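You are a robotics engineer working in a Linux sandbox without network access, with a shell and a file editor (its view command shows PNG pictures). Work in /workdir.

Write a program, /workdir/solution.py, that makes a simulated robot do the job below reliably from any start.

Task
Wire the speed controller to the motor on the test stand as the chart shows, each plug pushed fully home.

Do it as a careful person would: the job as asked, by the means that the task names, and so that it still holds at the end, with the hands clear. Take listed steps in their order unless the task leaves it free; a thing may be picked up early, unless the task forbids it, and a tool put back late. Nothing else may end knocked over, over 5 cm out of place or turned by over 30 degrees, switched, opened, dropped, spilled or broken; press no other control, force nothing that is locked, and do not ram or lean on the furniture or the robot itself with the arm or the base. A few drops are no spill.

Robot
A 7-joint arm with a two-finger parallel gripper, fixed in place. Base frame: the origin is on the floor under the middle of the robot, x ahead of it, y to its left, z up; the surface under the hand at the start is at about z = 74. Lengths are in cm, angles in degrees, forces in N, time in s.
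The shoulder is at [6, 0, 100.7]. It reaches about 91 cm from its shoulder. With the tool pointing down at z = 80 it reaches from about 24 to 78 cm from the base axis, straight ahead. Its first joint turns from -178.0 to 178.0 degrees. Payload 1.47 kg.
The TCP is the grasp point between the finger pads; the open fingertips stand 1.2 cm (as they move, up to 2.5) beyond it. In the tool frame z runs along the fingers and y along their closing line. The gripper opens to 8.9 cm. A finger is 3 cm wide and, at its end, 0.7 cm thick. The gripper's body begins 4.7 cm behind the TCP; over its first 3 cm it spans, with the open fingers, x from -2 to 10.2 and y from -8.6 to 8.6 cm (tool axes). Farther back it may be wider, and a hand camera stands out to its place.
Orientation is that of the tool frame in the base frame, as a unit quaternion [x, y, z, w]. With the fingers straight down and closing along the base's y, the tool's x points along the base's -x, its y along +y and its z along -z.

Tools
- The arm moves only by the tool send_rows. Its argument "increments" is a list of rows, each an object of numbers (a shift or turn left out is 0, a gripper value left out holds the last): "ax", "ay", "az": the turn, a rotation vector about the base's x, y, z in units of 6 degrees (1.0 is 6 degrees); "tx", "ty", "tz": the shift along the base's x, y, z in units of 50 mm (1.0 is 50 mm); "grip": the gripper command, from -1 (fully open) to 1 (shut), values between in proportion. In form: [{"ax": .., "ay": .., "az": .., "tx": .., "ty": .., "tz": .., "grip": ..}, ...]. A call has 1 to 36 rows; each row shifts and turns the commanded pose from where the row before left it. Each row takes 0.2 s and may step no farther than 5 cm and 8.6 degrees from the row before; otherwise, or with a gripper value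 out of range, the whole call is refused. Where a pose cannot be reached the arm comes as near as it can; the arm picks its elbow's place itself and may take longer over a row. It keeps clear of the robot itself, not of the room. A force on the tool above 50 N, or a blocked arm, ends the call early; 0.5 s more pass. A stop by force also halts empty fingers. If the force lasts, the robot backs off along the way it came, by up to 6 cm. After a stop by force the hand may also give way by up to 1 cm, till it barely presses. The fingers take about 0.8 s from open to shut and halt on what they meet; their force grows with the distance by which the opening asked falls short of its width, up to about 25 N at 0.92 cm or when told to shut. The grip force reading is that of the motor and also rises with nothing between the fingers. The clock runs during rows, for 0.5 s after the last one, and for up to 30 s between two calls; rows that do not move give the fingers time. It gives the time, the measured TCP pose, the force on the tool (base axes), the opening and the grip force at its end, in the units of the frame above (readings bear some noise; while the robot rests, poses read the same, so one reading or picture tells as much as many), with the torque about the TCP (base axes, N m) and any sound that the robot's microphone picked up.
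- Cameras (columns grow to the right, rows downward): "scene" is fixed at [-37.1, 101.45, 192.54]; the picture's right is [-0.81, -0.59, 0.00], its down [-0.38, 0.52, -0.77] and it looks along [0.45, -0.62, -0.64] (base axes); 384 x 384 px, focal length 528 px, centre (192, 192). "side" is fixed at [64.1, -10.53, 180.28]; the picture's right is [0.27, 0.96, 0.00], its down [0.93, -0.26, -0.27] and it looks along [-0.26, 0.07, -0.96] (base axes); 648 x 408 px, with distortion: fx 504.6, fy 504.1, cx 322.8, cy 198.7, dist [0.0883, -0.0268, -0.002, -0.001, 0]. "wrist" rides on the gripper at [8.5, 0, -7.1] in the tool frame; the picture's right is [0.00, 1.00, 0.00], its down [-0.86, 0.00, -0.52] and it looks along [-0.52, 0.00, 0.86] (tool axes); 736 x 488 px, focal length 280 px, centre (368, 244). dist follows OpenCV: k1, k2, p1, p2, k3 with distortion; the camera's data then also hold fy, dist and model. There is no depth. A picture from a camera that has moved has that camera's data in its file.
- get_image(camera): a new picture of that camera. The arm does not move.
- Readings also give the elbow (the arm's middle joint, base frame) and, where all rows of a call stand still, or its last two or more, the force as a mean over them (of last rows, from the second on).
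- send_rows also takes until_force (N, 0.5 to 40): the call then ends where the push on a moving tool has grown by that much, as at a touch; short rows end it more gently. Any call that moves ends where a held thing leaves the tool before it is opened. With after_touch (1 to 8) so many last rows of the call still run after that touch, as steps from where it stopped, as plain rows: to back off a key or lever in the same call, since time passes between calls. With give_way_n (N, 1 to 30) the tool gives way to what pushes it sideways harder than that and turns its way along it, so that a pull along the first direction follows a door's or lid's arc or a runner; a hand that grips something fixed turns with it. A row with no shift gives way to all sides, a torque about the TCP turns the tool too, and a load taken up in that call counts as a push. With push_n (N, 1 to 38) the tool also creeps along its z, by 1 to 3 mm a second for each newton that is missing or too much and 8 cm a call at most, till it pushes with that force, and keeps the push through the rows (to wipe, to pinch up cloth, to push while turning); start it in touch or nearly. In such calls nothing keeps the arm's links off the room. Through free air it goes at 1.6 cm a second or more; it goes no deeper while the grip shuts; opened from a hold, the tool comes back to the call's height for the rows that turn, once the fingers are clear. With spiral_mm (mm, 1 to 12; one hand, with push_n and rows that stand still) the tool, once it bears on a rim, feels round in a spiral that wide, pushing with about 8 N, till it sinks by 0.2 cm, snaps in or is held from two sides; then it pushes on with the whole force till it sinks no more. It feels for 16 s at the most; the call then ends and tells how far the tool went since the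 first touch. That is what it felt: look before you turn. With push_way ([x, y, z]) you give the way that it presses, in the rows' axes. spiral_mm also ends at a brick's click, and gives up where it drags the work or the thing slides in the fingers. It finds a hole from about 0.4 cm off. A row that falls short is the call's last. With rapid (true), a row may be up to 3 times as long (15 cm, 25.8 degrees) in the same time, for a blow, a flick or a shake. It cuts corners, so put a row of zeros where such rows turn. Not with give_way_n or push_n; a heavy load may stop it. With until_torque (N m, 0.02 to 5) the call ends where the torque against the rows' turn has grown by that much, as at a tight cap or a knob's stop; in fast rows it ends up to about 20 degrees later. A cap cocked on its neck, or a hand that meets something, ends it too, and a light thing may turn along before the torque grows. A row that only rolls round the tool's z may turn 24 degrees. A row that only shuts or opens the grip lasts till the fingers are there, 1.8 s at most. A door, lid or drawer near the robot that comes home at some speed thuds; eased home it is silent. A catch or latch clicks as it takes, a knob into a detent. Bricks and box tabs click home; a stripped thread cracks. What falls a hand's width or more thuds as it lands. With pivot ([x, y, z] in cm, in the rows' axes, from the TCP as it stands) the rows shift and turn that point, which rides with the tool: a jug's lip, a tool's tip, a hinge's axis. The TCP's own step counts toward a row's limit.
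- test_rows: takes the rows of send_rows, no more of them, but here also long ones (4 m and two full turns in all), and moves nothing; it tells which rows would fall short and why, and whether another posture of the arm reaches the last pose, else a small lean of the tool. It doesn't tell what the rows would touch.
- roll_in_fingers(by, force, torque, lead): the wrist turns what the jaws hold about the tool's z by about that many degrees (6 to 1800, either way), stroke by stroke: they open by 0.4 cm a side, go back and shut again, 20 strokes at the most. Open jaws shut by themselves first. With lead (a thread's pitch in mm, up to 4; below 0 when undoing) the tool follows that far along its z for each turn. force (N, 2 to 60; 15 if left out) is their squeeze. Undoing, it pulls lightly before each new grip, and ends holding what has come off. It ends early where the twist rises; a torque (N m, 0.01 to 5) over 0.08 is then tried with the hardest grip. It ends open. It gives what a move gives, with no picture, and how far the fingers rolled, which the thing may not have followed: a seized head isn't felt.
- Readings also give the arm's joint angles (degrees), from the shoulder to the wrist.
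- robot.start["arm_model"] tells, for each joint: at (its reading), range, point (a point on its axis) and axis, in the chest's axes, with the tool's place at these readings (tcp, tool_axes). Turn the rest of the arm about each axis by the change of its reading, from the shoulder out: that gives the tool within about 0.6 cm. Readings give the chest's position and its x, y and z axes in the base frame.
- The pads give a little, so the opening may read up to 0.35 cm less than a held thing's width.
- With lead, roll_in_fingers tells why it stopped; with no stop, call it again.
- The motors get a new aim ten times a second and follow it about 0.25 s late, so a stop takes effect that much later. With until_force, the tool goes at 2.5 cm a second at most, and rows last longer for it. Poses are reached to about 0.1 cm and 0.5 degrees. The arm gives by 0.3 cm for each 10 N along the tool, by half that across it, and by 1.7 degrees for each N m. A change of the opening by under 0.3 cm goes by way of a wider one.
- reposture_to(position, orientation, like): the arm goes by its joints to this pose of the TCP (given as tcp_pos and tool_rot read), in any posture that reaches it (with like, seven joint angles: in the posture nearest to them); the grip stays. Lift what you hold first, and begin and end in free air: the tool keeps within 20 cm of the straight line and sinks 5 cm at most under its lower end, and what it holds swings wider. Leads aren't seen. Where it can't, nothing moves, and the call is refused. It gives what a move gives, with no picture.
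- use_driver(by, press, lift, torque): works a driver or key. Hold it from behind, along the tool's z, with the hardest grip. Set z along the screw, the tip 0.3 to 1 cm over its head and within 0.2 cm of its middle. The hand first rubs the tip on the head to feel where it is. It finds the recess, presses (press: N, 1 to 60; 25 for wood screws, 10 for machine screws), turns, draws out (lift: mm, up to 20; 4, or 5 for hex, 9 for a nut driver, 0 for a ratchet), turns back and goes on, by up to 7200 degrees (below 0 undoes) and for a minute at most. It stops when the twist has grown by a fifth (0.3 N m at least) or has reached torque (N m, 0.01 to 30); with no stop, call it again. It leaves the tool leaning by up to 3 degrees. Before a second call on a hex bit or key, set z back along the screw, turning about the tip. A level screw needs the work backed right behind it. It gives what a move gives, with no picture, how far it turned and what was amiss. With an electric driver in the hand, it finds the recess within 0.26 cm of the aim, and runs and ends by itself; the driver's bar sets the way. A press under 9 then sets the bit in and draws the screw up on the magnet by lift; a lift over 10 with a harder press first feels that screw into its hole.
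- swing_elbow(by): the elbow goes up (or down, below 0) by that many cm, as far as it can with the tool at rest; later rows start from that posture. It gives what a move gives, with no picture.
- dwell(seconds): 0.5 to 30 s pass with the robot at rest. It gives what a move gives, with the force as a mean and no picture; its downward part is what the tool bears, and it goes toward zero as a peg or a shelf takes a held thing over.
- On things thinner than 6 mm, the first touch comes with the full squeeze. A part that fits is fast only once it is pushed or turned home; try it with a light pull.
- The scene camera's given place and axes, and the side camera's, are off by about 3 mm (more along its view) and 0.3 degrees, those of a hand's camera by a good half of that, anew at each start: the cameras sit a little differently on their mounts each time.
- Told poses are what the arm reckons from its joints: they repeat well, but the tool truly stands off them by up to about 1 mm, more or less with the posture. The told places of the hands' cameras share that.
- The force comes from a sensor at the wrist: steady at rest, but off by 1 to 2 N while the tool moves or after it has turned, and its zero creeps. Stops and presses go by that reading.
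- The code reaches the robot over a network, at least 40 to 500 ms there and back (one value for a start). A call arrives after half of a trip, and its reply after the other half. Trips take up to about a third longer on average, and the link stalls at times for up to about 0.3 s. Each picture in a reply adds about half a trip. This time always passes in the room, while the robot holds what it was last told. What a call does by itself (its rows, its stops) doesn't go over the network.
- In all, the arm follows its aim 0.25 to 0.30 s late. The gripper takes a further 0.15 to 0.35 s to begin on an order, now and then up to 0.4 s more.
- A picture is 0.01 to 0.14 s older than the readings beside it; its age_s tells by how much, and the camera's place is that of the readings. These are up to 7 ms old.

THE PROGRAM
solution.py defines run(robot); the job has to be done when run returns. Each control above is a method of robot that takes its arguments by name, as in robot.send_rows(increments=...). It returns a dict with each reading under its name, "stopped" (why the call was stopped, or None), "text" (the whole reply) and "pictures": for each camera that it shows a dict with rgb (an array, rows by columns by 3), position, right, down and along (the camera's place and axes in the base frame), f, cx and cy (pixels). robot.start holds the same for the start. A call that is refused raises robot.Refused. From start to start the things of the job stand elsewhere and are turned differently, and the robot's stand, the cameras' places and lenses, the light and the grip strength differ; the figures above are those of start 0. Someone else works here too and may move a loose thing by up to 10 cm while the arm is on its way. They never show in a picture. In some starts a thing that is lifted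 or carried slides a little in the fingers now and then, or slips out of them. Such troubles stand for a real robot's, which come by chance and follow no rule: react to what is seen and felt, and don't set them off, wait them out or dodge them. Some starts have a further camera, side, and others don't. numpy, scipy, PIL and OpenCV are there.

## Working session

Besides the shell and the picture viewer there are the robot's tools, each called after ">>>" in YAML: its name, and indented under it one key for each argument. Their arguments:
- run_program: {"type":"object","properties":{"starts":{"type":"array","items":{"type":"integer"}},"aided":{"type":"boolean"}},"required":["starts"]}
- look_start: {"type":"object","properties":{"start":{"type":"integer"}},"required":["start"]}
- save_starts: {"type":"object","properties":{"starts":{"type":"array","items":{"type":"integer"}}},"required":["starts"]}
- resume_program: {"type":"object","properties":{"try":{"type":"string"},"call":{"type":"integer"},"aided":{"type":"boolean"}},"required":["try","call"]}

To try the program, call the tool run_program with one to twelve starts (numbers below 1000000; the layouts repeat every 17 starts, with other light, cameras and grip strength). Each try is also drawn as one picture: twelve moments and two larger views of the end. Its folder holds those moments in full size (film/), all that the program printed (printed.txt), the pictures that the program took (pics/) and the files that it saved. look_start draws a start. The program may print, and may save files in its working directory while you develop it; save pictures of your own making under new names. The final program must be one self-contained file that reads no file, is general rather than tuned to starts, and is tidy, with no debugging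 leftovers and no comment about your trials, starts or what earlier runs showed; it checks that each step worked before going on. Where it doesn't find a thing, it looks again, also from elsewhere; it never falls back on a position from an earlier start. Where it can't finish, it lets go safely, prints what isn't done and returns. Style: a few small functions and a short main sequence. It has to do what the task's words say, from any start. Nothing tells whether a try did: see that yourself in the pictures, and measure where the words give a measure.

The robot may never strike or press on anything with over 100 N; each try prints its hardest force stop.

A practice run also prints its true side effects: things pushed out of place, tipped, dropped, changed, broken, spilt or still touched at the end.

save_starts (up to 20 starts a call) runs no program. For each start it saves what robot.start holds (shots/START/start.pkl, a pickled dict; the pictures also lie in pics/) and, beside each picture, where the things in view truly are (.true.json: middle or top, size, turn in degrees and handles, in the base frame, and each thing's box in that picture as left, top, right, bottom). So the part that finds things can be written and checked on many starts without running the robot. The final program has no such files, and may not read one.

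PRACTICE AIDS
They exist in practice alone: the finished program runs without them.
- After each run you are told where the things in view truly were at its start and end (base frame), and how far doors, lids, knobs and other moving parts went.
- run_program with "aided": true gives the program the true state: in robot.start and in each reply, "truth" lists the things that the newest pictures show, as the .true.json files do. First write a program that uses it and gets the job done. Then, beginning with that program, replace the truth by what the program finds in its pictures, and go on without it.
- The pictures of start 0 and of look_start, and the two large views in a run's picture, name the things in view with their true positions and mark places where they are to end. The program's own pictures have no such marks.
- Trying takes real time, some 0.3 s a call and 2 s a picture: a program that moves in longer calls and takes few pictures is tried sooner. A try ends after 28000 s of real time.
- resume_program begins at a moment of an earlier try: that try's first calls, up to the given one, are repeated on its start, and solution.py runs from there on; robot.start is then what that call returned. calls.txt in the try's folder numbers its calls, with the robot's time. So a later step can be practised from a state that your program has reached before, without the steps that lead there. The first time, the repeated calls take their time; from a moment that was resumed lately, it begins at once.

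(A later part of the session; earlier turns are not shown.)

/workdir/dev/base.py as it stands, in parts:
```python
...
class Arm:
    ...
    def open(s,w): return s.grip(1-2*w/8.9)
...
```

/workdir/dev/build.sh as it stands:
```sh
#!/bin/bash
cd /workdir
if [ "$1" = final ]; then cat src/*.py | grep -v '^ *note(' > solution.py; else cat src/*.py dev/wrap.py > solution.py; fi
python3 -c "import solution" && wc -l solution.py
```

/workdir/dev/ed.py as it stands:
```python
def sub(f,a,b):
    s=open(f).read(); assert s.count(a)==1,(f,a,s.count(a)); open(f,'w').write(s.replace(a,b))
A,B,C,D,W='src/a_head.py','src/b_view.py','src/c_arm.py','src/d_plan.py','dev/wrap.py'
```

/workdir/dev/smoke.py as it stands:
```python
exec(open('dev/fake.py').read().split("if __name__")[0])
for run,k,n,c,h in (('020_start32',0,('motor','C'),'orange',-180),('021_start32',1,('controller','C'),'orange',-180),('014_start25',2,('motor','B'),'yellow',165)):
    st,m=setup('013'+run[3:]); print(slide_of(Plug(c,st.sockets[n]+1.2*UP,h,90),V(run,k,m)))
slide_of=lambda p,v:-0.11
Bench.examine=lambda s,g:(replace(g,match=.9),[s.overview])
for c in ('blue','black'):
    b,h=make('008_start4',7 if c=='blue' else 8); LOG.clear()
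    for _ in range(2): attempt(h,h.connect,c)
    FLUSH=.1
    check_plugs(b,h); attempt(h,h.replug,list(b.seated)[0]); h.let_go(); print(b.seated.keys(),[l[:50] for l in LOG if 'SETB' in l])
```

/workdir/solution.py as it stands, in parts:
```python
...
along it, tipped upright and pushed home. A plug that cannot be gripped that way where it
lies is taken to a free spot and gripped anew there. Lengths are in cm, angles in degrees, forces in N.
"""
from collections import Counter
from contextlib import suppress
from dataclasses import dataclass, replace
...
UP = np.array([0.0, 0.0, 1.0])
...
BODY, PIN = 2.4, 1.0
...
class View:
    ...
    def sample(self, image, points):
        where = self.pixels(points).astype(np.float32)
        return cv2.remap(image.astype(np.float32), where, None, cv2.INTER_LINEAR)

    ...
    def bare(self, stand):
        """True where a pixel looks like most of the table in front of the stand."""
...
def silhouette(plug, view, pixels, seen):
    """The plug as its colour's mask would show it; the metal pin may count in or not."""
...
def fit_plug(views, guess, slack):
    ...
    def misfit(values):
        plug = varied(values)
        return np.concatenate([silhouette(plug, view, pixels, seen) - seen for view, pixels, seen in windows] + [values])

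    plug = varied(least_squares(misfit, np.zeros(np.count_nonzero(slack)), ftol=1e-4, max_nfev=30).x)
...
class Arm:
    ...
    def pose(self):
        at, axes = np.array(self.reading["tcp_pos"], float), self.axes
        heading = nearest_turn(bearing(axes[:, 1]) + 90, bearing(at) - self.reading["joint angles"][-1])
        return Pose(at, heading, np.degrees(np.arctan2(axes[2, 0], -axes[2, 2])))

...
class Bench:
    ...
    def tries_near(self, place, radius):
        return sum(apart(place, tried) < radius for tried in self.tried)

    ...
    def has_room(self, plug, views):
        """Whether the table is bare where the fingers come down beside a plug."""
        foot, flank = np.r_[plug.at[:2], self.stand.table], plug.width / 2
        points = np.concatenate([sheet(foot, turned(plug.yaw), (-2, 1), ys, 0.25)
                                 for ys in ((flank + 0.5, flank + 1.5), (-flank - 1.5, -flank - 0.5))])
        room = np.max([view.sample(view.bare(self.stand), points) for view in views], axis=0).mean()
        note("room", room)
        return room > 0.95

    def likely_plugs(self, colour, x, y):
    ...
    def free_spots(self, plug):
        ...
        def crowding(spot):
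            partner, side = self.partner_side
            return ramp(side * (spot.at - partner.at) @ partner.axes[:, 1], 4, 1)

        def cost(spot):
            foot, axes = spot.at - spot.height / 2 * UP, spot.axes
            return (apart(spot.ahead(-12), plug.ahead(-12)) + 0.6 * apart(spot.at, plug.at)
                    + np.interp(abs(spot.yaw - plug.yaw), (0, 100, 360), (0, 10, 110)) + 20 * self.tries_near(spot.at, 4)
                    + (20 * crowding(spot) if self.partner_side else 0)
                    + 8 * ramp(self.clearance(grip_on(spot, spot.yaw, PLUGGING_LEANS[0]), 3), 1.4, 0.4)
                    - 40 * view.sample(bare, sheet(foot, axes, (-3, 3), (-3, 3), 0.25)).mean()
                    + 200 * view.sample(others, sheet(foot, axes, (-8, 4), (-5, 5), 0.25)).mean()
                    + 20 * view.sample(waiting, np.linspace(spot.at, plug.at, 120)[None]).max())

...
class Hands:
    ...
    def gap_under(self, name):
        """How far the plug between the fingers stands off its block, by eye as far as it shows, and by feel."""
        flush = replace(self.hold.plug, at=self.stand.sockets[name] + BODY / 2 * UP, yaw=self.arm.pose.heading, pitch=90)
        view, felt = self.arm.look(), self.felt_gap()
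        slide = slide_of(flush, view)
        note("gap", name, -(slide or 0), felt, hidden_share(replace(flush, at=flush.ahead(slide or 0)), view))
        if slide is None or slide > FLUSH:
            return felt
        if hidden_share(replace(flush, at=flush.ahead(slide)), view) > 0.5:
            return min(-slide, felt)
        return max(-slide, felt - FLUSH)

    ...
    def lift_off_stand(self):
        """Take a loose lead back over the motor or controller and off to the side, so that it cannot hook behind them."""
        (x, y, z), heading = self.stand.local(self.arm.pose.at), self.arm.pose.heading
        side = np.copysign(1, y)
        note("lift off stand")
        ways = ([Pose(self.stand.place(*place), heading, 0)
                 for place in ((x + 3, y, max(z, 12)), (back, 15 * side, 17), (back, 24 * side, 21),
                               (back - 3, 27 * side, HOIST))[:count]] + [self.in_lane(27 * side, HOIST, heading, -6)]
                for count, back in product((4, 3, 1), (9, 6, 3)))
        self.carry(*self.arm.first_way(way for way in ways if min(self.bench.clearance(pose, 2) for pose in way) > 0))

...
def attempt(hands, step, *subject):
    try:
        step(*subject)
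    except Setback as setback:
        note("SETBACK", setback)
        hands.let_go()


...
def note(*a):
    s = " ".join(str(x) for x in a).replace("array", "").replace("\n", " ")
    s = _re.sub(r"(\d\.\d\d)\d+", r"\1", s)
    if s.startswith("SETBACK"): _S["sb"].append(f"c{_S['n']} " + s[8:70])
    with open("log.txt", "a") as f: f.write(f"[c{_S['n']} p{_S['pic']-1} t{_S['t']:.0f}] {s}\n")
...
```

```bash
cd /workdir && python3 - <<'E'
exec(open('dev/ed.py').read())
sub(D,'''        note("SETBACK", setback)
''','''        note("SETBACK", setback)
        print(f"Letting go to start afresh: {setback}.")
''')
E
dev/build.sh final && python3 - <<'E'
import ast,re,collections
src=open('solution.py').read(); T=ast.parse(src)
words=collections.Counter(re.findall(r'[A-Za-z_]\w*',src))
for n in ast.walk(T):
    if isinstance(n,(ast.FunctionDef,ast.ClassDef)) and words[n.name]<2: print('unused def',n.name)
    if isinstance(n,ast.FunctionDef):
        st={x.id for x in ast.walk(n) if isinstance(x,ast.Name) and isinstance(x.ctx,ast.Store)}|{a.arg for a in n.args.args}
        ld={x.id for x in ast.walk(n) if isinstance(x,ast.Name) and isinstance(x.ctx,ast.Load)}
        u=st-ld-{'_','self'}
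        if u: print(n.name,'unused',u)
        if n.end_lineno-n.lineno>25: print('long',n.name,n.end_lineno-n.lineno)
for n in T.body:
    if isinstance(n,ast.Assign):
        for x in ast.walk(n.targets[0]):
            if isinstance(x,ast.Name) and words[x.id]<2: print('unused const',x.id)
    if isinstance(n,(ast.Import,ast.ImportFrom)):
        for a in n.names:
            if words[a.asname or a.name]<2: print('unused import',a.name)
attrs=collections.Counter(x.attr for x in ast.walk(T) if isinstance(x,ast.Attribute) and isinstance(x.ctx,ast.Load))
for x in ast.walk(T):
    if isinstance(x,ast.Attribute) and isinstance(x.ctx,ast.Store) and not attrs[x.attr]: print('unused attr',x.attr)
for c in T.body:
    if isinstance(c,ast.ClassDef):
        for f in c.body:
            if isinstance(f,ast.FunctionDef) and not attrs[f.name] and f.name!='__init__': print('unused method',c.name,f.name)
E
awk 'length>120{print FNR": "length}' solution.py; grep -n -i "note(\|truth\|open(\|pickle\|trial\|debug\|peek" solution.py; grep -n "#" solution.py | cut -c1-130
```

```text
1463 solution.py
long fit_plug 27
long free_stretch 27
long free_spots 29
505: 121
1022: 121
1272: 121
1367: 122
21:# Leads
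28:# Test stand; the sockets are listed from the motor's end to the controller's
39:# The free strip of table before the stand; heights at which the hand clears all leads and a lead hangs free
42:# Hand, in tool axes
47:# Grips: leans with which a plug can be stood upright, and leans that only serve to move it
58:# ---------------------------------------------------------------- geometry
177:# ---------------------------------------------------------------- pictures
278:# ---------------------------------------------------------------- the stand and the chart
423:# ---------------------------------------------------------------- plugs
553:# ---------------------------------------------------------------- the arm
738:# ---------------------------------------------------------------- grips
815:# ---------------------------------------------------------------- getting to know the bench
1037:# ---------------------------------------------------------------- handling plugs
1417:# ---------------------------------------------------------------- the job
```

```bash
cd /workdir && python3 - <<'E'
exec(open('dev/ed.py').read())
sub(A,'''lies is taken to a free spot and gripped anew there. Lengths are in cm, angles in degrees, forces in N.
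''','''lies is taken to a free spot and gripped anew there.

Lengths are in cm, angles in degrees and forces in N.
''')
sub(B,'''        return np.concatenate([silhouette(plug, view, pixels, seen) - seen for view, pixels, seen in windows] + [values])
''','''        errors = [silhouette(plug, view, pixels, seen) - seen for view, pixels, seen in windows]
        return np.concatenate(errors + [values])
''')
sub(D,'''                    + np.interp(abs(spot.yaw - plug.yaw), (0, 100, 360), (0, 10, 110)) + 20 * self.tries_near(spot.at, 4)
                    + (20 * crowding(spot) if self.partner_side else 0)
''','''                    + np.interp(abs(spot.yaw - plug.yaw), (0, 100, 360), (0, 10, 110))
                    + 20 * self.tries_near(spot.at, 4) + (20 * crowding(spot) if self.partner_side else 0)
''')
sub(D,'''        flush = replace(self.hold.plug, at=self.stand.sockets[name] + BODY / 2 * UP, yaw=self.arm.pose.heading, pitch=90)
''','''        middle = self.stand.sockets[name] + BODY / 2 * UP
        flush = replace(self.hold.plug, at=middle, yaw=self.arm.pose.heading, pitch=90)
''')
sub(D,'''"""Take a loose lead back over the motor or controller and off to the side, so that it cannot hook behind them."""''','''"""Take a loose lead back over the motor or controller and aside, so that it cannot hook behind them."""''')
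sub(D,'''        room = np.max([view.sample(view.bare(self.stand), points) for view in views], axis=0).mean()
        note("room", room)
        return room > 0.95
''','''        return np.max([view.sample(view.bare(self.stand), points) for view in views], axis=0).mean() > 0.95
''')
E
python3 dev/smoke.py && dev/build.sh final && awk 'length>120{print FNR": "length}' solution.py; rm -rf dev/src_v11; cp -r src dev/src_v11; cp solution.py dev/final_v11.py; md5sum solution.py; tail -50 solution.py; python3 -c "print([(s,s%17) for s in range(1003,1020)])"; df -h /workdir | tail -1
```

```text
-0.44999999999999973
-0.22499999999999964
-0.09999999999999964
dict_keys([('controller', 'A'), ('motor', 'A')]) []
dict_keys([('controller', 'sensor'), ('motor', 'sensor')]) []
1466 solution.py
45389afcccf8075fd3336ea9e57a3218  solution.py
            self.tease(colour)


# ---------------------------------------------------------------- the job

def attempt(hands, step, *subject):
    try:
        step(*subject)
    except Setback as setback:
        print(f"Letting go to start afresh: {setback}.")
        hands.let_go()


def check_plugs(bench, hands):
    """Feel for each plug whose socket looks empty or, if one was heard to come out, that may be the one."""
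    popped = bench.arm.heard("pop")
    empty, unseen = bench.missing_plugs()
    for name in (unseen or list(bench.seated)) if popped else empty:
        attempt(hands, hands.press_again, name)


def wire_up(bench, hands):
    for colour, _ in product(bench.unfinished(), range(TRIES_PER_LEAD)):
        if colour in bench.unfinished():
            attempt(hands, hands.connect, colour)
        if "pop" in bench.arm.sounds:
            attempt(hands, check_plugs, bench, hands)


def report(bench):
    for colour, wiring in bench.chart.wiring.items():
        for unit, label in wiring.items():
            if (unit, label) not in bench.seated or bench.seated[unit, label].gap > 2 * FLUSH:
                print(f"Not done: the {colour} lead is not fully home in the {unit}'s socket {label}.")


def run(robot):
    try:
        bench = Bench(Arm(robot))
    except Setback as setback:
        print(f"Not done: no lead is plugged in, because {setback}.")
        return
    hands = Hands(bench)
    for _ in range(ROUNDS):
        wire_up(bench, hands)
        attempt(hands, check_plugs, bench, hands)
        if not bench.unfinished() and "pop" not in bench.arm.sounds:
            break
    attempt(hands, bench.survey, -4, 0)
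    report(bench)
[(1003, 0), (1004, 1), (1005, 2), (1006, 3), (1007, 4), (1008, 5), (1009, 6), (1010, 7), (1011, 8), (1012, 9), (1013, 10), (1014, 11), (1015, 12), (1016, 13), (1017, 14), (1018, 15), (1019, 16)]
/dev/vda        252G   13G   69G  16% /
```

>>> run_program:
  starts: [1003,1007,1008,1010,1012,1014,1016,1018,1004,1005,1011,1015]
  aided: false

```text
start 1003: the program ran to its end; ended at 1293 s after 568 calls; force stops 0; side effects: none; picture: runs/039_start1003/film.png
truly, at the start (base frame, cm): motor lead middle [41.4, -27.1, 74.3]; bullet plug middle [29.6, -24.8, 74.5], turned -91.0 degrees; bullet plug middle [29.5, -29.0, 74.5], turned -91.0 degrees; motor lead middle [43.6, 29.4, 74.3]; bullet plug middle [33.1, 35.5, 74.5], turned -112.0 degrees; bullet plug middle [31.9, 31.4, 74.5], turned -112.0 degrees; motor lead middle [54.1, -36.4, 74.3]; bullet plug middle [43.2, -41.4, 74.5], turned -55.0 degrees; bullet plug middle [45.6, -44.8, 74.5], turned -55.0 degrees; sensor lead middle [44.3, 19.8, 74.3]; sensor plug middle [32.6, 18.6, 74.5], turned -74.0 degrees; sensor plug middle [33.5, 14.5, 74.5], turned -72.0 degrees; wiring chart middle [71.3, -15.7, 87.3], turned -90.0 degrees
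truly, at the end (base frame, cm): motor lead middle [46.8, -2.1, 79.3]; bullet plug middle [46.1, -12.4, 77.7], turned -90.0 degrees; bullet plug middle [46.1, 11.9, 77.7], turned 30.0 degrees; motor lead middle [45.5, -1.9, 80.8]; bullet plug middle [46.1, 8.6, 77.7], turned -90.0 degrees; bullet plug middle [46.1, -15.6, 77.7], turned 166.0 degrees; motor lead middle [44.9, -6.8, 83.9]; bullet plug middle [46.1, -18.9, 77.7], turned -90.0 degrees; bullet plug middle [46.1, 5.3, 77.8], turned 8.0 degrees; sensor lead middle [42.8, -2.6, 84.4]; sensor plug middle [46.2, -9.0, 77.8], turned 180.0 degrees; sensor plug middle [49.3, 3.2, 76.1], turned 165.0 degrees; wiring chart middle [71.3, -15.7, 87.3], turned -90.0 degrees
Letting go to start afresh: the yellow plug did not snap in.
Letting go to start afresh: the yellow plug did not stay where it was laid.
Letting go to start afresh: the yellow lead may tip its plug up again.

start 1007: the program ran to its end; ended at 1054 s after 425 calls; force stops 0; side effects: none; picture: runs/039_start1007/film.png
truly, at the start (base frame, cm): motor lead middle [44.1, -42.4, 74.6]; bullet plug middle [38.4, -32.5, 74.5], turned -97.0 degrees; bullet plug middle [37.9, -36.7, 74.6], turned -97.0 degrees; motor lead middle [45.0, 24.9, 74.3]; bullet plug middle [33.1, 25.5, 74.5], turned -83.0 degrees; bullet plug middle [33.6, 21.3, 74.5], turned -83.0 degrees; motor lead middle [44.6, -44.8, 74.3]; bullet plug middle [33.4, -48.8, 74.5], turned -60.0 degrees; bullet plug middle [35.4, -52.5, 74.5], turned -60.0 degrees; sensor lead middle [57.4, 5.8, 74.3]; sensor plug middle [45.9, 9.0, 74.5], turned -96.0 degrees; sensor plug middle [45.5, 4.9, 74.5], turned -96.0 degrees; wiring chart middle [76.4, -18.3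, 87.3], turned -94.0 degrees
truly, at the end (base frame, cm): motor lead middle [42.3, -16.2, 78.4]; bullet plug middle [46.1, -27.3, 77.7], turned -91.0 degrees; bullet plug middle [46.1, -3.0, 77.7], turned -75.0 degrees; motor lead middle [46.4, -16.2, 81.8]; bullet plug middle [46.1, -30.7, 77.7], turned 165.0 degrees; bullet plug middle [46.1, -6.3, 77.8], turned -106.0 degrees; motor lead middle [45.3, -21.7, 84.9]; bullet plug middle [46.1, -33.9, 77.7], turned -90.0 degrees; bullet plug middle [46.1, -9.6, 77.8], turned 0.0 degrees; sensor lead middle [48.3, -17.9, 88.5]; sensor plug middle [46.1, -24.1, 77.8], turned 179.0 degrees; sensor plug middle [46.1, -13.0, 77.8], turned -180.0 degrees; wiring chart middle [76.4, -18.3, 87.3], turned -94.0 degrees

start 1008: the program ran to its end; ended at 4208 s after 1785 calls; force stops 0; side effects: none; picture: runs/039_start1008/film.png
truly, at the start (base frame, cm): motor lead middle [57.5, -32.9, 74.3]; bullet plug middle [47.2, -26.6, 74.5], turned -111.0 degrees; bullet plug middle [45.7, -30.5, 74.5], turned -111.0 degrees; motor lead middle [56.5, 37.5, 74.3]; bullet plug middle [44.6, 38.4, 74.5], turned -85.0 degrees; bullet plug middle [45.0, 34.3, 74.5], turned -85.0 degrees; motor lead middle [66.8, -39.8, 74.4]; bullet plug middle [56.9, -33.0, 74.6], turned -114.0 degrees; bullet plug middle [55.2, -36.9, 74.5], turned -114.0 degrees; sensor lead middle [63.7, 31.3, 74.3]; sensor plug middle [51.8, 32.2, 74.5], turned -84.0 degrees; sensor plug middle [52.2, 28.0, 74.5], turned -84.0 degrees
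truly, at the end (base frame, cm): motor lead middle [62.9, 2.6, 79.3]; bullet plug middle [61.1, -7.3, 77.7], turned -91.0 degrees; bullet plug middle [61.1, 16.9, 77.8], turned -29.0 degrees; motor lead middle [61.9, 3.6, 81.1]; bullet plug middle [61.1, -10.7, 77.8], turned 168.0 degrees; bullet plug middle [61.1, 13.6, 77.8], turned -88.0 degrees; motor lead middle [60.0, -4.7, 81.3]; bullet plug middle [61.1, -13.9, 78.1], turned -80.0 degrees; bullet plug middle [61.1, 10.3, 78.0], turned 18.0 degrees; sensor lead middle [58.2, -9.1, 78.6]; sensor plug middle [57.2, -11.3, 75.2], turned -180.0 degrees; sensor plug middle [61.9, -1.1, 75.1], turned 89.0 degrees; wiring chart middle [91.3, 2.1, 87.3], turned -80.0 degrees
Letting go to start afresh: the black plug did not snap in.
Letting go to start afresh: the black plug did not snap in.
Letting go to start afresh: the black plug did not snap in.
Letting go to start afresh: the black plug did not snap in.
Letting go to start afresh: the black plug did not snap in.
Letting go to start afresh: the black plug did not snap in.
Letting go to start afresh: the black plug did not snap in.
Letting go to start afresh: the fingers came down on something.
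Letting go to start afresh: the fingers came down on something.
Letting go to start afresh: stopped in row 4: the force on the tool changed by as much as was asked; the commanded pose now lies on the row's line, as far along as the tool got.
Letting go to start afresh: the black plug did not snap in.
Letting go to start afresh: stopped in row 3: the force on the tool changed by as much as was asked; the commanded pose now lies on the row's line, as far along as the tool got.
Letting go to start afresh: the black plug did not snap in.
Letting go to start afresh: stopped in row 5: the force on the tool changed by as much as was asked; the commanded pose now lies on the row's line, as far along as the tool got.
Letting go to start afresh: the arm fell short.
Letting go to start afresh: the black lead was not found lying where it can be taken.
Not done: the black lead is not fully home in the motor's socket sensor.
Not done: the black lead is not fully home in the controller's socket sensor.

start 1010: the program ran to its end; ended at 1125 s after 484 calls; force stops 0; side effects: none; picture: runs/039_start1010/film.png
truly, at the start (base frame, cm): motor lead middle [56.0, -32.7, 74.6]; bullet plug middle [43.8, -33.9, 74.6], turned -59.0 degrees; bullet plug middle [46.0, -37.5, 74.5], turned -59.0 degrees; motor lead middle [53.2, 16.6, 74.3]; bullet plug middle [44.6, 24.8, 74.5], turned -123.0 degrees; bullet plug middle [42.3, 21.3, 74.5], turned -123.0 degrees; motor lead middle [45.0, -42.5, 74.3]; bullet plug middle [34.2, -37.4, 74.5], turned -105.0 degrees; bullet plug middle [33.1, -41.4, 74.5], turned -105.0 degrees; sensor lead middle [51.9, 2.8, 76.4]; sensor plug middle [41.1, 6.5, 74.5], turned -94.0 degrees; sensor plug middle [40.8,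 2.3, 74.5], turned -94.0 degrees
truly, at the end (base frame, cm): motor lead middle [50.1, -12.4, 78.4]; bullet plug middle [51.1, 2.0, 77.8], turned -75.0 degrees; bullet plug middle [51.1, -22.4, 77.8], turned -89.0 degrees; motor lead middle [50.2, -10.9, 81.3]; bullet plug middle [51.1, -25.6, 77.7], turned 165.0 degrees; bullet plug middle [51.1, -1.3, 77.7], turned -105.0 degrees; motor lead middle [48.3, -19.0, 81.8]; bullet plug middle [51.1, -28.9, 77.8], turned -93.0 degrees; bullet plug middle [51.1, -4.7, 77.7], turned 0.0 degrees; sensor lead middle [50.8, -14.0, 79.3]; sensor plug middle [51.1, -19.0, 77.8], turned 179.0 degrees; sensor plug middle [51.1, -8.0, 77.8], turned -1.0 degrees
Letting go to start afresh: the blue lead may tip its plug up again.
Letting go to start afresh: the blue plug did not snap in.

start 1012: the program ran to its end; ended at 958 s after 476 calls; force stops 0; side effects: none; picture: runs/039_start1012/film.png
truly, at the start (base frame, cm): motor lead middle [52.2, -38.7, 74.3]; bullet plug middle [43.2, -30.7, 74.5], turned -120.0 degrees; bullet plug middle [41.0, -34.5, 74.5], turned -125.0 degrees; motor lead middle [56.5, 42.0, 74.3]; bullet plug middle [45.1, 38.4, 74.5], turned -62.0 degrees; bullet plug middle [47.0, 34.7, 74.5], turned -62.0 degrees; motor lead middle [56.8, -48.4, 74.3]; bullet plug middle [45.3, -45.2, 74.5], turned -96.0 degrees; bullet plug middle [44.9, -48.8, 74.5], turned -95.0 degrees; sensor lead middle [39.8, 29.5, 74.3]; sensor plug middle [28.0, 27.0, 74.5], turned -64.0 degrees; sensor plug middle [29.9, 23.2, 74.5], turned -64.0 degrees; wiring chart middle [75.3, -3.4, 87.3], turned -103.0 degrees
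truly, at the end (base frame, cm): motor lead middle [47.5, -2.9, 80.8]; bullet plug middle [46.1, -12.3, 77.7], turned -90.0 degrees; bullet plug middle [46.1, 11.9, 77.7], turned 30.0 degrees; motor lead middle [45.2, -0.8, 81.7]; bullet plug middle [46.1, -15.7, 77.7], turned 165.0 degrees; bullet plug middle [46.1, 8.7, 77.7], turned -90.0 degrees; motor lead middle [43.7, -8.7, 82.5]; bullet plug middle [46.1, -18.9, 77.8], turned -92.0 degrees; bullet plug middle [46.1, 5.3, 77.7], turned 15.0 degrees; sensor lead middle [41.6, -5.3, 79.4]; sensor plug middle [46.1, -9.0, 77.8], turned 180.0 degrees; sensor plug middle [46.1, 2.0, 77.8], turned -2.0 degrees; wiring chart middle [75.3, -3.4, 87.3], turned -103.0 degrees
Letting go to start afresh: the yellow plug did not snap in.

start 1014: the program ran to its end; ended at 1032 s after 444 calls; force stops 0; side effects: none; picture: runs/039_start1014/film.png
truly, at the start (base frame, cm): motor lead middle [61.6, -47.2, 74.3]; bullet plug middle [50.4, -43.1, 74.5], turned -100.0 degrees; bullet plug middle [49.7, -47.3, 74.6], turned -100.0 degrees; motor lead middle [51.9, 22.6, 74.3]; bullet plug middle [41.7, 28.8, 74.5], turned -111.0 degrees; bullet plug middle [40.2, 24.9, 74.5], turned -111.0 degrees; motor lead middle [46.1, -48.7, 74.3]; bullet plug middle [34.3, -50.7, 74.5], turned -70.0 degrees; bullet plug middle [35.8, -54.6, 74.5], turned -70.0 degrees; sensor lead middle [44.5, 5.8, 74.3]; sensor plug middle [35.1, 5.1, 74.5], turned -110.0 degrees; sensor plug middle [33.7, 1.2, 74.5], turned -110.0 degrees
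truly, at the end (base frame, cm): motor lead middle [53.2, -13.1, 79.9]; bullet plug middle [51.1, -22.3, 77.7], turned -89.0 degrees; bullet plug middle [51.1, 1.9, 77.7], turned -74.0 degrees; motor lead middle [52.0, -11.2, 81.7]; bullet plug middle [51.1, -25.7, 77.7], turned 166.0 degrees; bullet plug middle [51.1, -1.4, 77.7], turned -105.0 degrees; motor lead middle [51.8, -18.7, 81.3]; bullet plug middle [51.1, -29.0, 77.7], turned -89.0 degrees; bullet plug middle [51.1, -4.7, 77.7], turned 1.0 degrees; sensor lead middle [57.4, -15.6, 81.9]; sensor plug middle [51.1, -19.0, 77.8], turned -179.0 degrees; sensor plug middle [51.1, -8.0, 77.8], turned 179.0 degrees; wiring chart middle [80.4, -16.1, 87.3], turned -91.0 degrees
Letting go to start afresh: the blue plug is not in the fingers.
Letting go to start afresh: the blue plug is not in the fingers.

start 1016: the program ran to its end; ended at 912 s after 410 calls; force stops 0; side effects: none; picture: runs/039_start1016/film.png
truly, at the start (base frame, cm): motor lead middle [51.2, -20.2, 74.3]; bullet plug middle [40.3, -16.3, 74.5], turned -62.0 degrees; bullet plug middle [42.3, -20.1, 74.5], turned -62.0 degrees; motor lead middle [47.7, 33.5, 74.3]; bullet plug middle [36.8, 34.2, 74.5], turned -102.0 degrees; bullet plug middle [36.0, 30.1, 74.5], turned -102.0 degrees; motor lead middle [64.3, -40.6, 74.3]; bullet plug middle [52.6, -38.3, 74.5], turned -91.0 degrees; bullet plug middle [52.5, -42.5, 74.5], turned -91.0 degrees; sensor lead middle [57.6, 24.6, 74.3]; sensor plug middle [47.8, 30.7, 74.5], turned -121.0 degrees; sensor plug middle [45.7, 27.1, 74.5], turned -121.0 degrees
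truly, at the end (base frame, cm): motor lead middle [48.2, 4.2, 77.8]; bullet plug middle [51.1, -7.3, 77.7], turned -90.0 degrees; bullet plug middle [51.1, 17.0, 77.8], turned -59.0 degrees; motor lead middle [51.6, 2.8, 80.4]; bullet plug middle [51.2, -10.7, 77.8], turned 165.0 degrees; bullet plug middle [51.1, 13.7, 77.8], turned -91.0 degrees; motor lead middle [51.7, -1.7, 85.1]; bullet plug middle [51.1, -13.9, 77.7], turned -90.0 degrees; bullet plug middle [51.2, 10.4, 77.8], turned 14.0 degrees; sensor lead middle [56.5, 0.1, 85.9]; sensor plug middle [51.1, -4.0, 77.8], turned -180.0 degrees; sensor plug middle [51.1, 7.1, 77.8], turned 179.0 degrees; wiring chart middle [80.6, 1.2, 87.3], turned -93.0 degrees

start 1018: the program ran to its end; ended at 992 s after 449 calls; force stops 0; side effects: none; picture: runs/039_start1018/film.png
truly, at the start (base frame, cm): motor lead middle [58.0, -42.4, 74.3]; bullet plug middle [47.7, -36.4, 74.5], turned -87.0 degrees; bullet plug middle [48.0, -40.6, 74.5], turned -87.0 degrees; motor lead middle [55.3, 21.5, 74.3]; bullet plug middle [43.4, 22.4, 74.5], turned -84.0 degrees; bullet plug middle [43.8, 18.3, 74.5], turned -84.0 degrees; motor lead middle [52.1, -58.9, 74.3]; bullet plug middle [40.6, -55.4, 74.5], turned -97.0 degrees; bullet plug middle [40.1, -59.6, 74.5], turned -97.0 degrees; sensor lead middle [65.5, 16.1, 74.3]; sensor plug middle [53.6, 14.9, 74.5], turned -74.0 degrees; sensor plug middle [54.8, 10.9, 74.5], turned -74.0 degrees
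truly, at the end (base frame, cm): motor lead middle [54.8, -16.1, 81.0]; bullet plug middle [56.1, -27.3, 77.8], turned -95.0 degrees; bullet plug middle [56.1, -3.1, 77.8], turned 15.0 degrees; motor lead middle [54.9, -15.6, 81.3]; bullet plug middle [56.1, -30.6, 77.8], turned 166.0 degrees; bullet plug middle [56.1, -6.4, 77.7], turned -105.0 degrees; motor lead middle [53.4, -24.0, 81.6]; bullet plug middle [56.1, -33.9, 77.9], turned -93.0 degrees; bullet plug middle [56.1, -9.7, 77.7], turned 0.0 degrees; sensor lead middle [51.7, -20.7, 78.8]; sensor plug middle [56.1, -24.0, 77.8], turned 178.0 degrees; sensor plug middle [56.1, -13.0, 77.8], turned -2.0 degrees; wiring chart middle [83.4, -15.9, 87.3], turned -94.0 degrees
Letting go to start afresh: the orange plug is not in the fingers.

start 1004: the program ran to its end; ended at 1156 s after 507 calls; force stops 0; side effects: none; picture: runs/039_start1004/film.png
truly, at the start (base frame, cm): motor lead middle [43.3, -17.8, 76.9]; bullet plug middle [32.3, -17.3, 74.5], turned -81.0 degrees; bullet plug middle [33.0, -21.5, 74.6], turned -81.0 degrees; motor lead middle [50.7, 34.0, 74.3]; bullet plug middle [41.7, 41.8, 74.5], turned -121.0 degrees; bullet plug middle [39.6, 38.2, 74.5], turned -121.0 degrees; motor lead middle [47.0, -35.8, 74.3]; bullet plug middle [35.1, -35.7, 74.5], turned -80.0 degrees; bullet plug middle [35.8, -39.8, 74.5], turned -80.0 degrees; sensor lead middle [53.7, 18.9, 74.3]; sensor plug middle [43.9, 25.7, 74.5], turned -114.0 degrees; sensor plug middle [42.2, 21.9, 74.5], turned -114.0 degrees; wiring chart middle [65.0, -11.3, 87.3], turned -89.0 degrees
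truly, at the end (base frame, cm): motor lead middle [40.3, -2.8, 79.7]; bullet plug middle [41.1, -12.3, 77.7], turned -90.0 degrees; bullet plug middle [41.1, 12.0, 77.7], turned -60.0 degrees; motor lead middle [39.6, -3.5, 84.6]; bullet plug middle [41.1, -15.7, 77.7], turned 165.0 degrees; bullet plug middle [41.1, 8.6, 77.8], turned -90.0 degrees; motor lead middle [43.7, -6.8, 79.8]; bullet plug middle [41.1, -18.9, 77.7], turned -90.0 degrees; bullet plug middle [41.1, 5.4, 77.7], turned -15.0 degrees; sensor lead middle [38.4, -4.7, 88.4]; sensor plug middle [41.1, -9.0, 77.8], turned 179.0 degrees; sensor plug middle [41.1, 2.0, 77.8], turned 180.0 degrees; wiring chart middle [65.0, -11.3, 87.3], turned -89.0 degrees
Letting go to start afresh: the blue lead may tip its plug up again.

start 1005: the program ran to its end; ended at 895 s after 417 calls; force stops 0; side effects: none; picture: runs/039_start1005/film.png
truly, at the start (base frame, cm): motor lead middle [42.1, -23.5, 74.4]; bullet plug middle [33.1, -18.1, 74.5], turned -61.0 degrees; bullet plug middle [35.2, -21.8, 74.5], turned -61.0 degrees; motor lead middle [43.1, 18.9, 74.5]; bullet plug middle [32.3, 23.7, 74.5], turned -104.0 degrees; bullet plug middle [31.3, 19.6, 74.5], turned -104.0 degrees; motor lead middle [52.3, -42.8, 74.3]; bullet plug middle [40.6, -40.6, 74.5], turned -90.0 degrees; bullet plug middle [40.5, -44.8, 74.5], turned -90.0 degrees; sensor lead middle [55.3, 33.7, 74.3]; sensor plug middle [44.1, 29.6, 74.5], turned -59.0 degrees; sensor plug middle [46.2, 25.9, 74.5], turned -59.0 degrees
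truly, at the end (base frame, cm): motor lead middle [43.3, -0.6, 78.9]; bullet plug middle [46.1, -12.3, 77.8], turned -91.0 degrees; bullet plug middle [46.1, 11.9, 77.8], turned -45.0 degrees; motor lead middle [45.3, -0.9, 81.5]; bullet plug middle [46.1, -15.6, 77.7], turned 165.0 degrees; bullet plug middle [46.1, 8.7, 77.7], turned -90.0 degrees; motor lead middle [45.8, -8.2, 80.5]; bullet plug middle [46.1, -18.9, 77.7], turned -90.0 degrees; bullet plug middle [46.1, 5.3, 77.7], turned 15.0 degrees; sensor lead middle [41.1, -5.5, 77.8]; sensor plug middle [46.1, -9.0, 77.8], turned 180.0 degrees; sensor plug middle [46.1, 2.0, 77.8], turned 180.0 degrees; wiring chart middle [75.1, -9.9, 87.3], turned -104.0 degrees

start 1011: the program ran to its end; ended at 836 s after 391 calls; force stops 0; side effects: none; picture: runs/039_start1011/film.png
truly, at the start (base frame, cm): motor lead middle [54.1, -30.3, 74.3]; bullet plug middle [42.5, -27.2, 74.5], turned -95.0 degrees; bullet plug middle [42.2, -31.4, 74.5], turned -95.0 degrees; motor lead middle [54.0, 37.6, 74.3]; bullet plug middle [44.7, 45.1, 74.5], turned -119.0 degrees; bullet plug middle [42.7, 41.4, 74.5], turned -119.0 degrees; motor lead middle [43.3, -37.7, 74.3]; bullet plug middle [32.5, -32.7, 74.5], turned -105.0 degrees; bullet plug middle [31.4, -36.7, 74.5], turned -105.0 degrees; sensor lead middle [41.3, 30.5, 74.3]; sensor plug middle [29.3, 30.3, 74.5], turned -79.0 degrees; sensor plug middle [30.2, 26.2, 74.5], turned -79.0 degrees
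truly, at the end (base frame, cm): motor lead middle [46.3, 2.9, 80.4]; bullet plug middle [46.1, -7.3, 77.7], turned -90.0 degrees; bullet plug middle [46.1, 16.9, 77.7], turned 30.0 degrees; motor lead middle [45.0, 3.9, 80.9]; bullet plug middle [46.2, -10.7, 77.8], turned 165.0 degrees; bullet plug middle [46.1, 13.7, 77.7], turned -91.0 degrees; motor lead middle [44.0, -3.7, 81.0]; bullet plug middle [46.1, -13.9, 77.8], turned -92.0 degrees; bullet plug middle [46.1, 10.3, 77.7], turned 15.0 degrees; sensor lead middle [42.1, -0.9, 78.6]; sensor plug middle [46.1, -4.0, 77.8], turned 180.0 degrees; sensor plug middle [46.1, 7.0, 77.8], turned 0.0 degrees; wiring chart middle [73.8, -8.6, 87.3], turned -89.0 degrees

start 1015: the program ran to its end; ended at 1914 s after 734 calls; force stops 0; side effects: none; picture: runs/039_start1015/film.png
truly, at the start (base frame, cm): motor lead middle [58.4, -30.1, 74.3]; bullet plug middle [46.4, -28.2, 74.5], turned -82.0 degrees; bullet plug middle [47.0, -32.3, 74.5], turned -82.0 degrees; motor lead middle [66.2, 43.4, 74.3]; bullet plug middle [55.3, 38.3, 74.5], turned -55.0 degrees; bullet plug middle [57.8, 34.9, 74.5], turned -55.0 degrees; motor lead middle [66.9, -47.1, 74.3]; bullet plug middle [55.9, -42.4, 74.5], turned -103.0 degrees; bullet plug middle [55.0, -46.5, 74.5], turned -103.0 degrees; sensor lead middle [72.9, 14.1, 74.3]; sensor plug middle [63.2, 21.0, 74.5], turned -115.0 degrees; sensor plug middle [61.3, 17.2, 74.5], turned -115.0 degrees
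truly, at the end (base frame, cm): motor lead middle [61.1, -7.3, 79.4]; bullet plug middle [61.1, -17.3, 77.9], turned -93.0 degrees; bullet plug middle [61.1, 6.9, 77.8], turned 14.0 degrees; motor lead middle [60.4, -6.4, 81.0]; bullet plug middle [61.1, 3.6, 77.8], turned -105.0 degrees; bullet plug middle [61.2, -20.6, 77.8], turned -89.0 degrees; motor lead middle [58.9, -11.4, 82.3]; bullet plug middle [61.1, -23.9, 77.8], turned -91.0 degrees; bullet plug middle [61.1, 0.3, 77.8], turned 14.0 degrees; sensor lead middle [61.9, -13.0, 80.5]; sensor plug middle [61.1, -14.0, 77.8], turned -179.0 degrees; sensor plug middle [61.1, -3.0, 77.8], turned -179.0 degrees; wiring chart middle [91.3, -10.2, 87.3], turned -82.0 degrees
Letting go to start afresh: the black plug did not snap in.
Letting go to start afresh: the yellow plug did not snap in.
Letting go to start afresh: the yellow plug did not snap in.
Letting go to start afresh: the yellow plug did not snap in.
Letting go to start afresh: the yellow plug is not in the fingers.
```

```bash
cd /workdir; ls runs/039_start1003 runs/039_start1003/film; ls runs/039_start1003/pics | head -5; ls runs/039_start1003/pics | wc -l; head -c 900 runs/039_start1003/calls.txt; echo; grep -c . runs/039_start1003/calls.txt; grep -i -n "snap\|pop" runs/039_start1003/calls.txt | head; cat runs/039_start1003/pics/$(ls runs/039_start1003/pics | grep json | sed -n 20p)
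```

```text
runs/039_start1003:
calls.txt
film
film.png
pics
printed.txt
solution.py

runs/039_start1003/film:
00_0s.png
01_47s.png
02_96s.png
03_151s.png
04_212s.png
05_299s.png
06_418s.png
07_581s.png
08_807s.png
09_947s.png
10_1106s.png
11_1293s.png
000_scene.json
000_scene.png
000_side.json
000_side.png
000_wrist.json
182
1 2.1 s send_rows
2 3.4 s dwell
3 3.7 s get_image
4 10.5 s send_rows
5 12.4 s send_rows
6 13.7 s dwell
7 13.9 s get_image
8 17.9 s send_rows
9 19.2 s dwell
10 19.5 s get_image
11 22.4 s send_rows
12 23.8 s dwell
13 24.1 s get_image
14 26.1 s send_rows
15 27.4 s dwell
16 27.7 s get_image
17 30.4 s test_rows
18 32.0 s send_rows
19 33.3 s send_rows
20 35.1 s send_rows
21 36.4 s dwell
22 36.7 s get_image
23 38.4 s send_rows
24 39.7 s dwell
25 40.0 s get_image
26 47.1 s send_rows
27 49.5 s reposture_to
28 50.7 s dwell
29 51.0 s get_image
30 55.0 s send_rows
31 56.3 s dwell
32 56.6 s get_image
33 69.8 s send_rows
34 71.2 s dwell
35 71.4 s get_image
36 80.0 s send_rows
37 81.8 s send_rows
38 83.1 s dwell
39 83.5 s get_image
40 85.1 s send_rows
41 86.4 s dwell
42 86.7 s get_image
43 88.7 s test_rows
44 90.7 s send_rows
45 92.8 s send_rows
46 96.0 s send_rows
47 97.3 s dwell
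48 98.3 s send_rows
4
568
{"position": [27.05, 3.74, 93.63], "right": [0.9204, 0.3911, 0.0008], "down": [0.3543, -0.8344, 0.4223], "along": [0.1659, -0.3883, -0.9065], "f": 279.5, "cx": 368.0, "cy": 244.0, "age_s": 0.031}
```

View /workdir/runs/039_start1003/film.png

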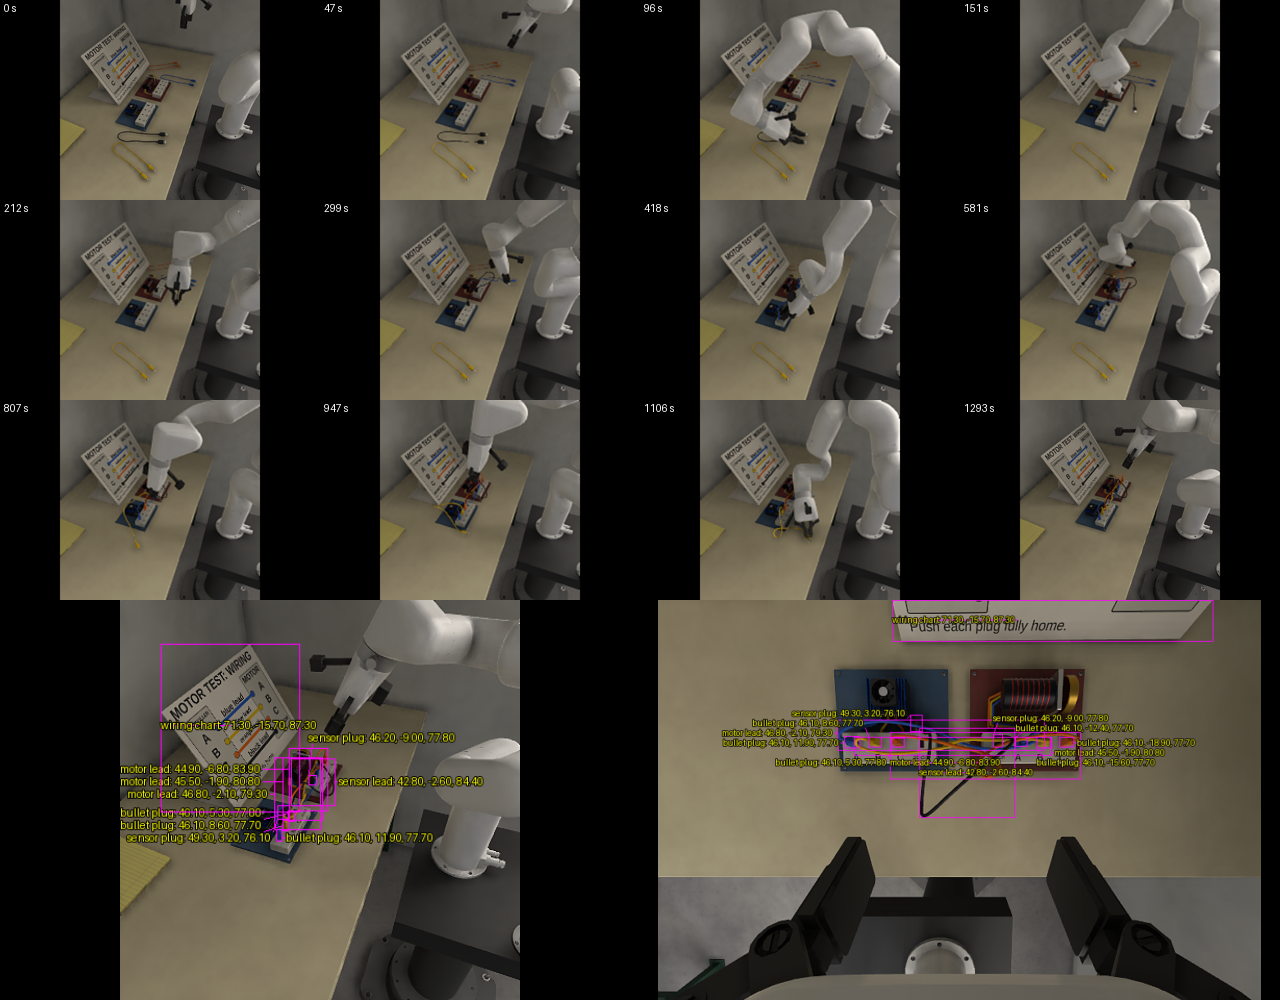

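```bash
cd /workdir && cat > dev/at.py <<'E'
import sys,glob,json,cv2,numpy as np
run=sys.argv[1]; P=np.array(eval(sys.argv[2])); r=float(sys.argv[3]); S=int(sys.argv[4]); cols=int(sys.argv[5]); sel=eval(sys.argv[6]) if len(sys.argv)>6 else None
calls=[0]+[l.split() for l in open(f'runs/{run}/calls.txt') if 'get_image' in l]
T=[]
for f in sorted(glob.glob(f'runs/{run}/pics/*_wrist.json')):
    k=int(f.split('/')[-1].split('_')[0])
    if sel is not None and k not in sel: continue
    J=json.load(open(f)); d=P-J['position']; z=d@J['along']
    if z<3: continue
    c=np.array([J['cx']+J['f']*(d@J['right'])/z,J['cy']+J['f']*(d@J['down'])/z])
    if not(20<c[0]<716 and 20<c[1]<400): continue
    s=S/2/(r*J['f']/z); im=cv2.imread(f[:-4]+'png'); im=(255*(im/255)**.7).astype('u1')
    t=cv2.warpAffine(im,np.array([[s,0,S/2-s*c[0]],[0,s,S/2-s*c[1]]]),(S,S),flags=cv2.INTER_CUBIC)
    cv2.putText(t,f"{k} c{calls[k][0] if 0<k<len(calls) else ''}",(2,12),0,.45,(255,0,255),1); T.append(t)
T+=[T[0]*0]*(-len(T)%cols)
cv2.imwrite('v/m.png',np.vstack([np.hstack(T[i:i+cols]) for i in range(0,len(T),cols)]))
E
python3 dev/at.py 039_start1003 "[46.1,2.0,77.5]" 5 150 10; cp v/m.png v/a.png; python3 dev/at.py 039_start1008 "[61.1,-4.0,77.5]" 5 150 10 "range(0,90)"; cp v/m.png v/b.png
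```

```text
(no output)
```

View /workdir/v/a.png

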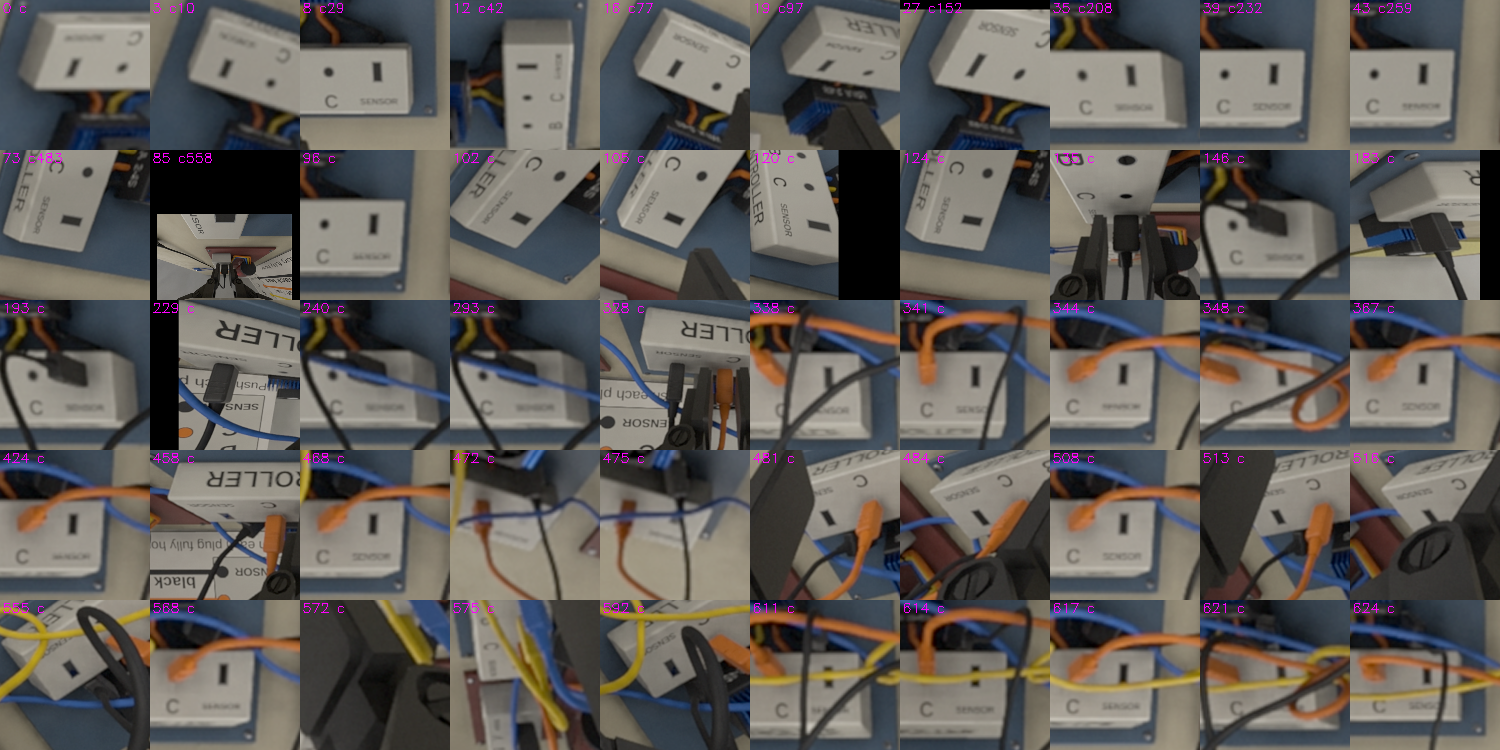

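View /workdir/v/b.png

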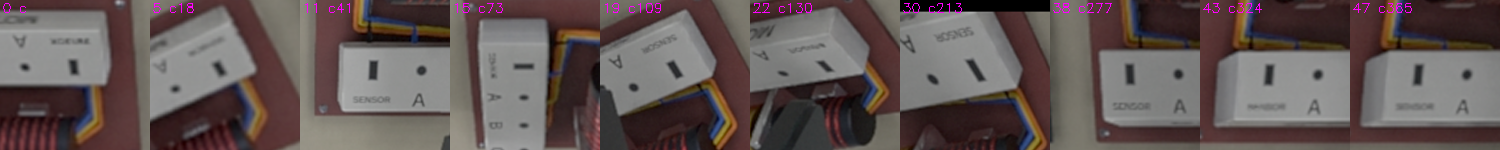

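```bash
cd /workdir && sed -n 56,100p runs/039_start1008/calls.txt | tr '\n' ';'; echo; ls runs/039_start1008/pics | grep wrist.png | head -50 | cut -d_ -f1 | tr '\n' ' '; python3 - <<'E'
import glob,json,cv2,numpy as np
fs=sorted(glob.glob('runs/039_start1008/pics/*_wrist.png'),key=lambda f:int(f.split('/')[-1].split('_')[0]))[11:41]
T=[]
for f in fs:
    im=cv2.imread(f); im=(255*(im/255)**.6).astype('u1')[150:400,243:493]
    im=np.ascontiguousarray(im); cv2.putText(im,f.split('/')[-1][:4],(2,12),0,.45,(255,0,255),1); T.append(im)
cv2.imwrite('v/m.png',np.vstack([np.hstack(T[i:i+6]) for i in range(0,30,6)]))
E
```

```text
56 123.4 s test_rows;57 129.9 s send_rows;58 131.9 s send_rows;59 133.5 s send_rows;60 140.8 s send_rows;61 142.0 s send_rows;62 143.3 s dwell;63 143.8 s get_image;64 145.9 s send_rows;65 147.4 s send_rows;66 149.7 s send_rows;67 151.0 s dwell;68 151.4 s get_image;69 153.5 s send_rows;70 155.4 s send_rows;71 157.3 s send_rows;72 158.7 s dwell;73 159.1 s get_image;74 161.6 s send_rows;75 162.9 s send_rows;76 164.9 s send_rows;77 166.3 s dwell;78 166.8 s get_image;79 182.6 s send_rows;80 184.0 s dwell;81 184.3 s get_image;82 184.9 s test_rows;83 189.2 s send_rows;84 190.6 s dwell;85 191.7 s send_rows;86 194.8 s send_rows;87 197.1 s send_rows;88 210.1 s send_rows;89 211.4 s send_rows;90 215.2 s send_rows;91 218.5 s send_rows;92 218.8 s test_rows;93 224.7 s send_rows;94 228.6 s test_rows;95 239.8 s send_rows;96 244.2 s send_rows;97 245.8 s send_rows;98 247.4 s send_rows;99 249.1 s send_rows;100 249.5 s test_rows;
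000 005 011 015 019 022 030 034 038 043 047 052 056 082 088 094 099 1008 1011 1014 1018 103 1046 1051 1054 1067 1072 1084 1096 1099 1124 1129 1132 1145 1148 1160 1165 1174 1178 1181 1185 1210 1214 1218 1223 1227 1230 1235 1240 1243 
```

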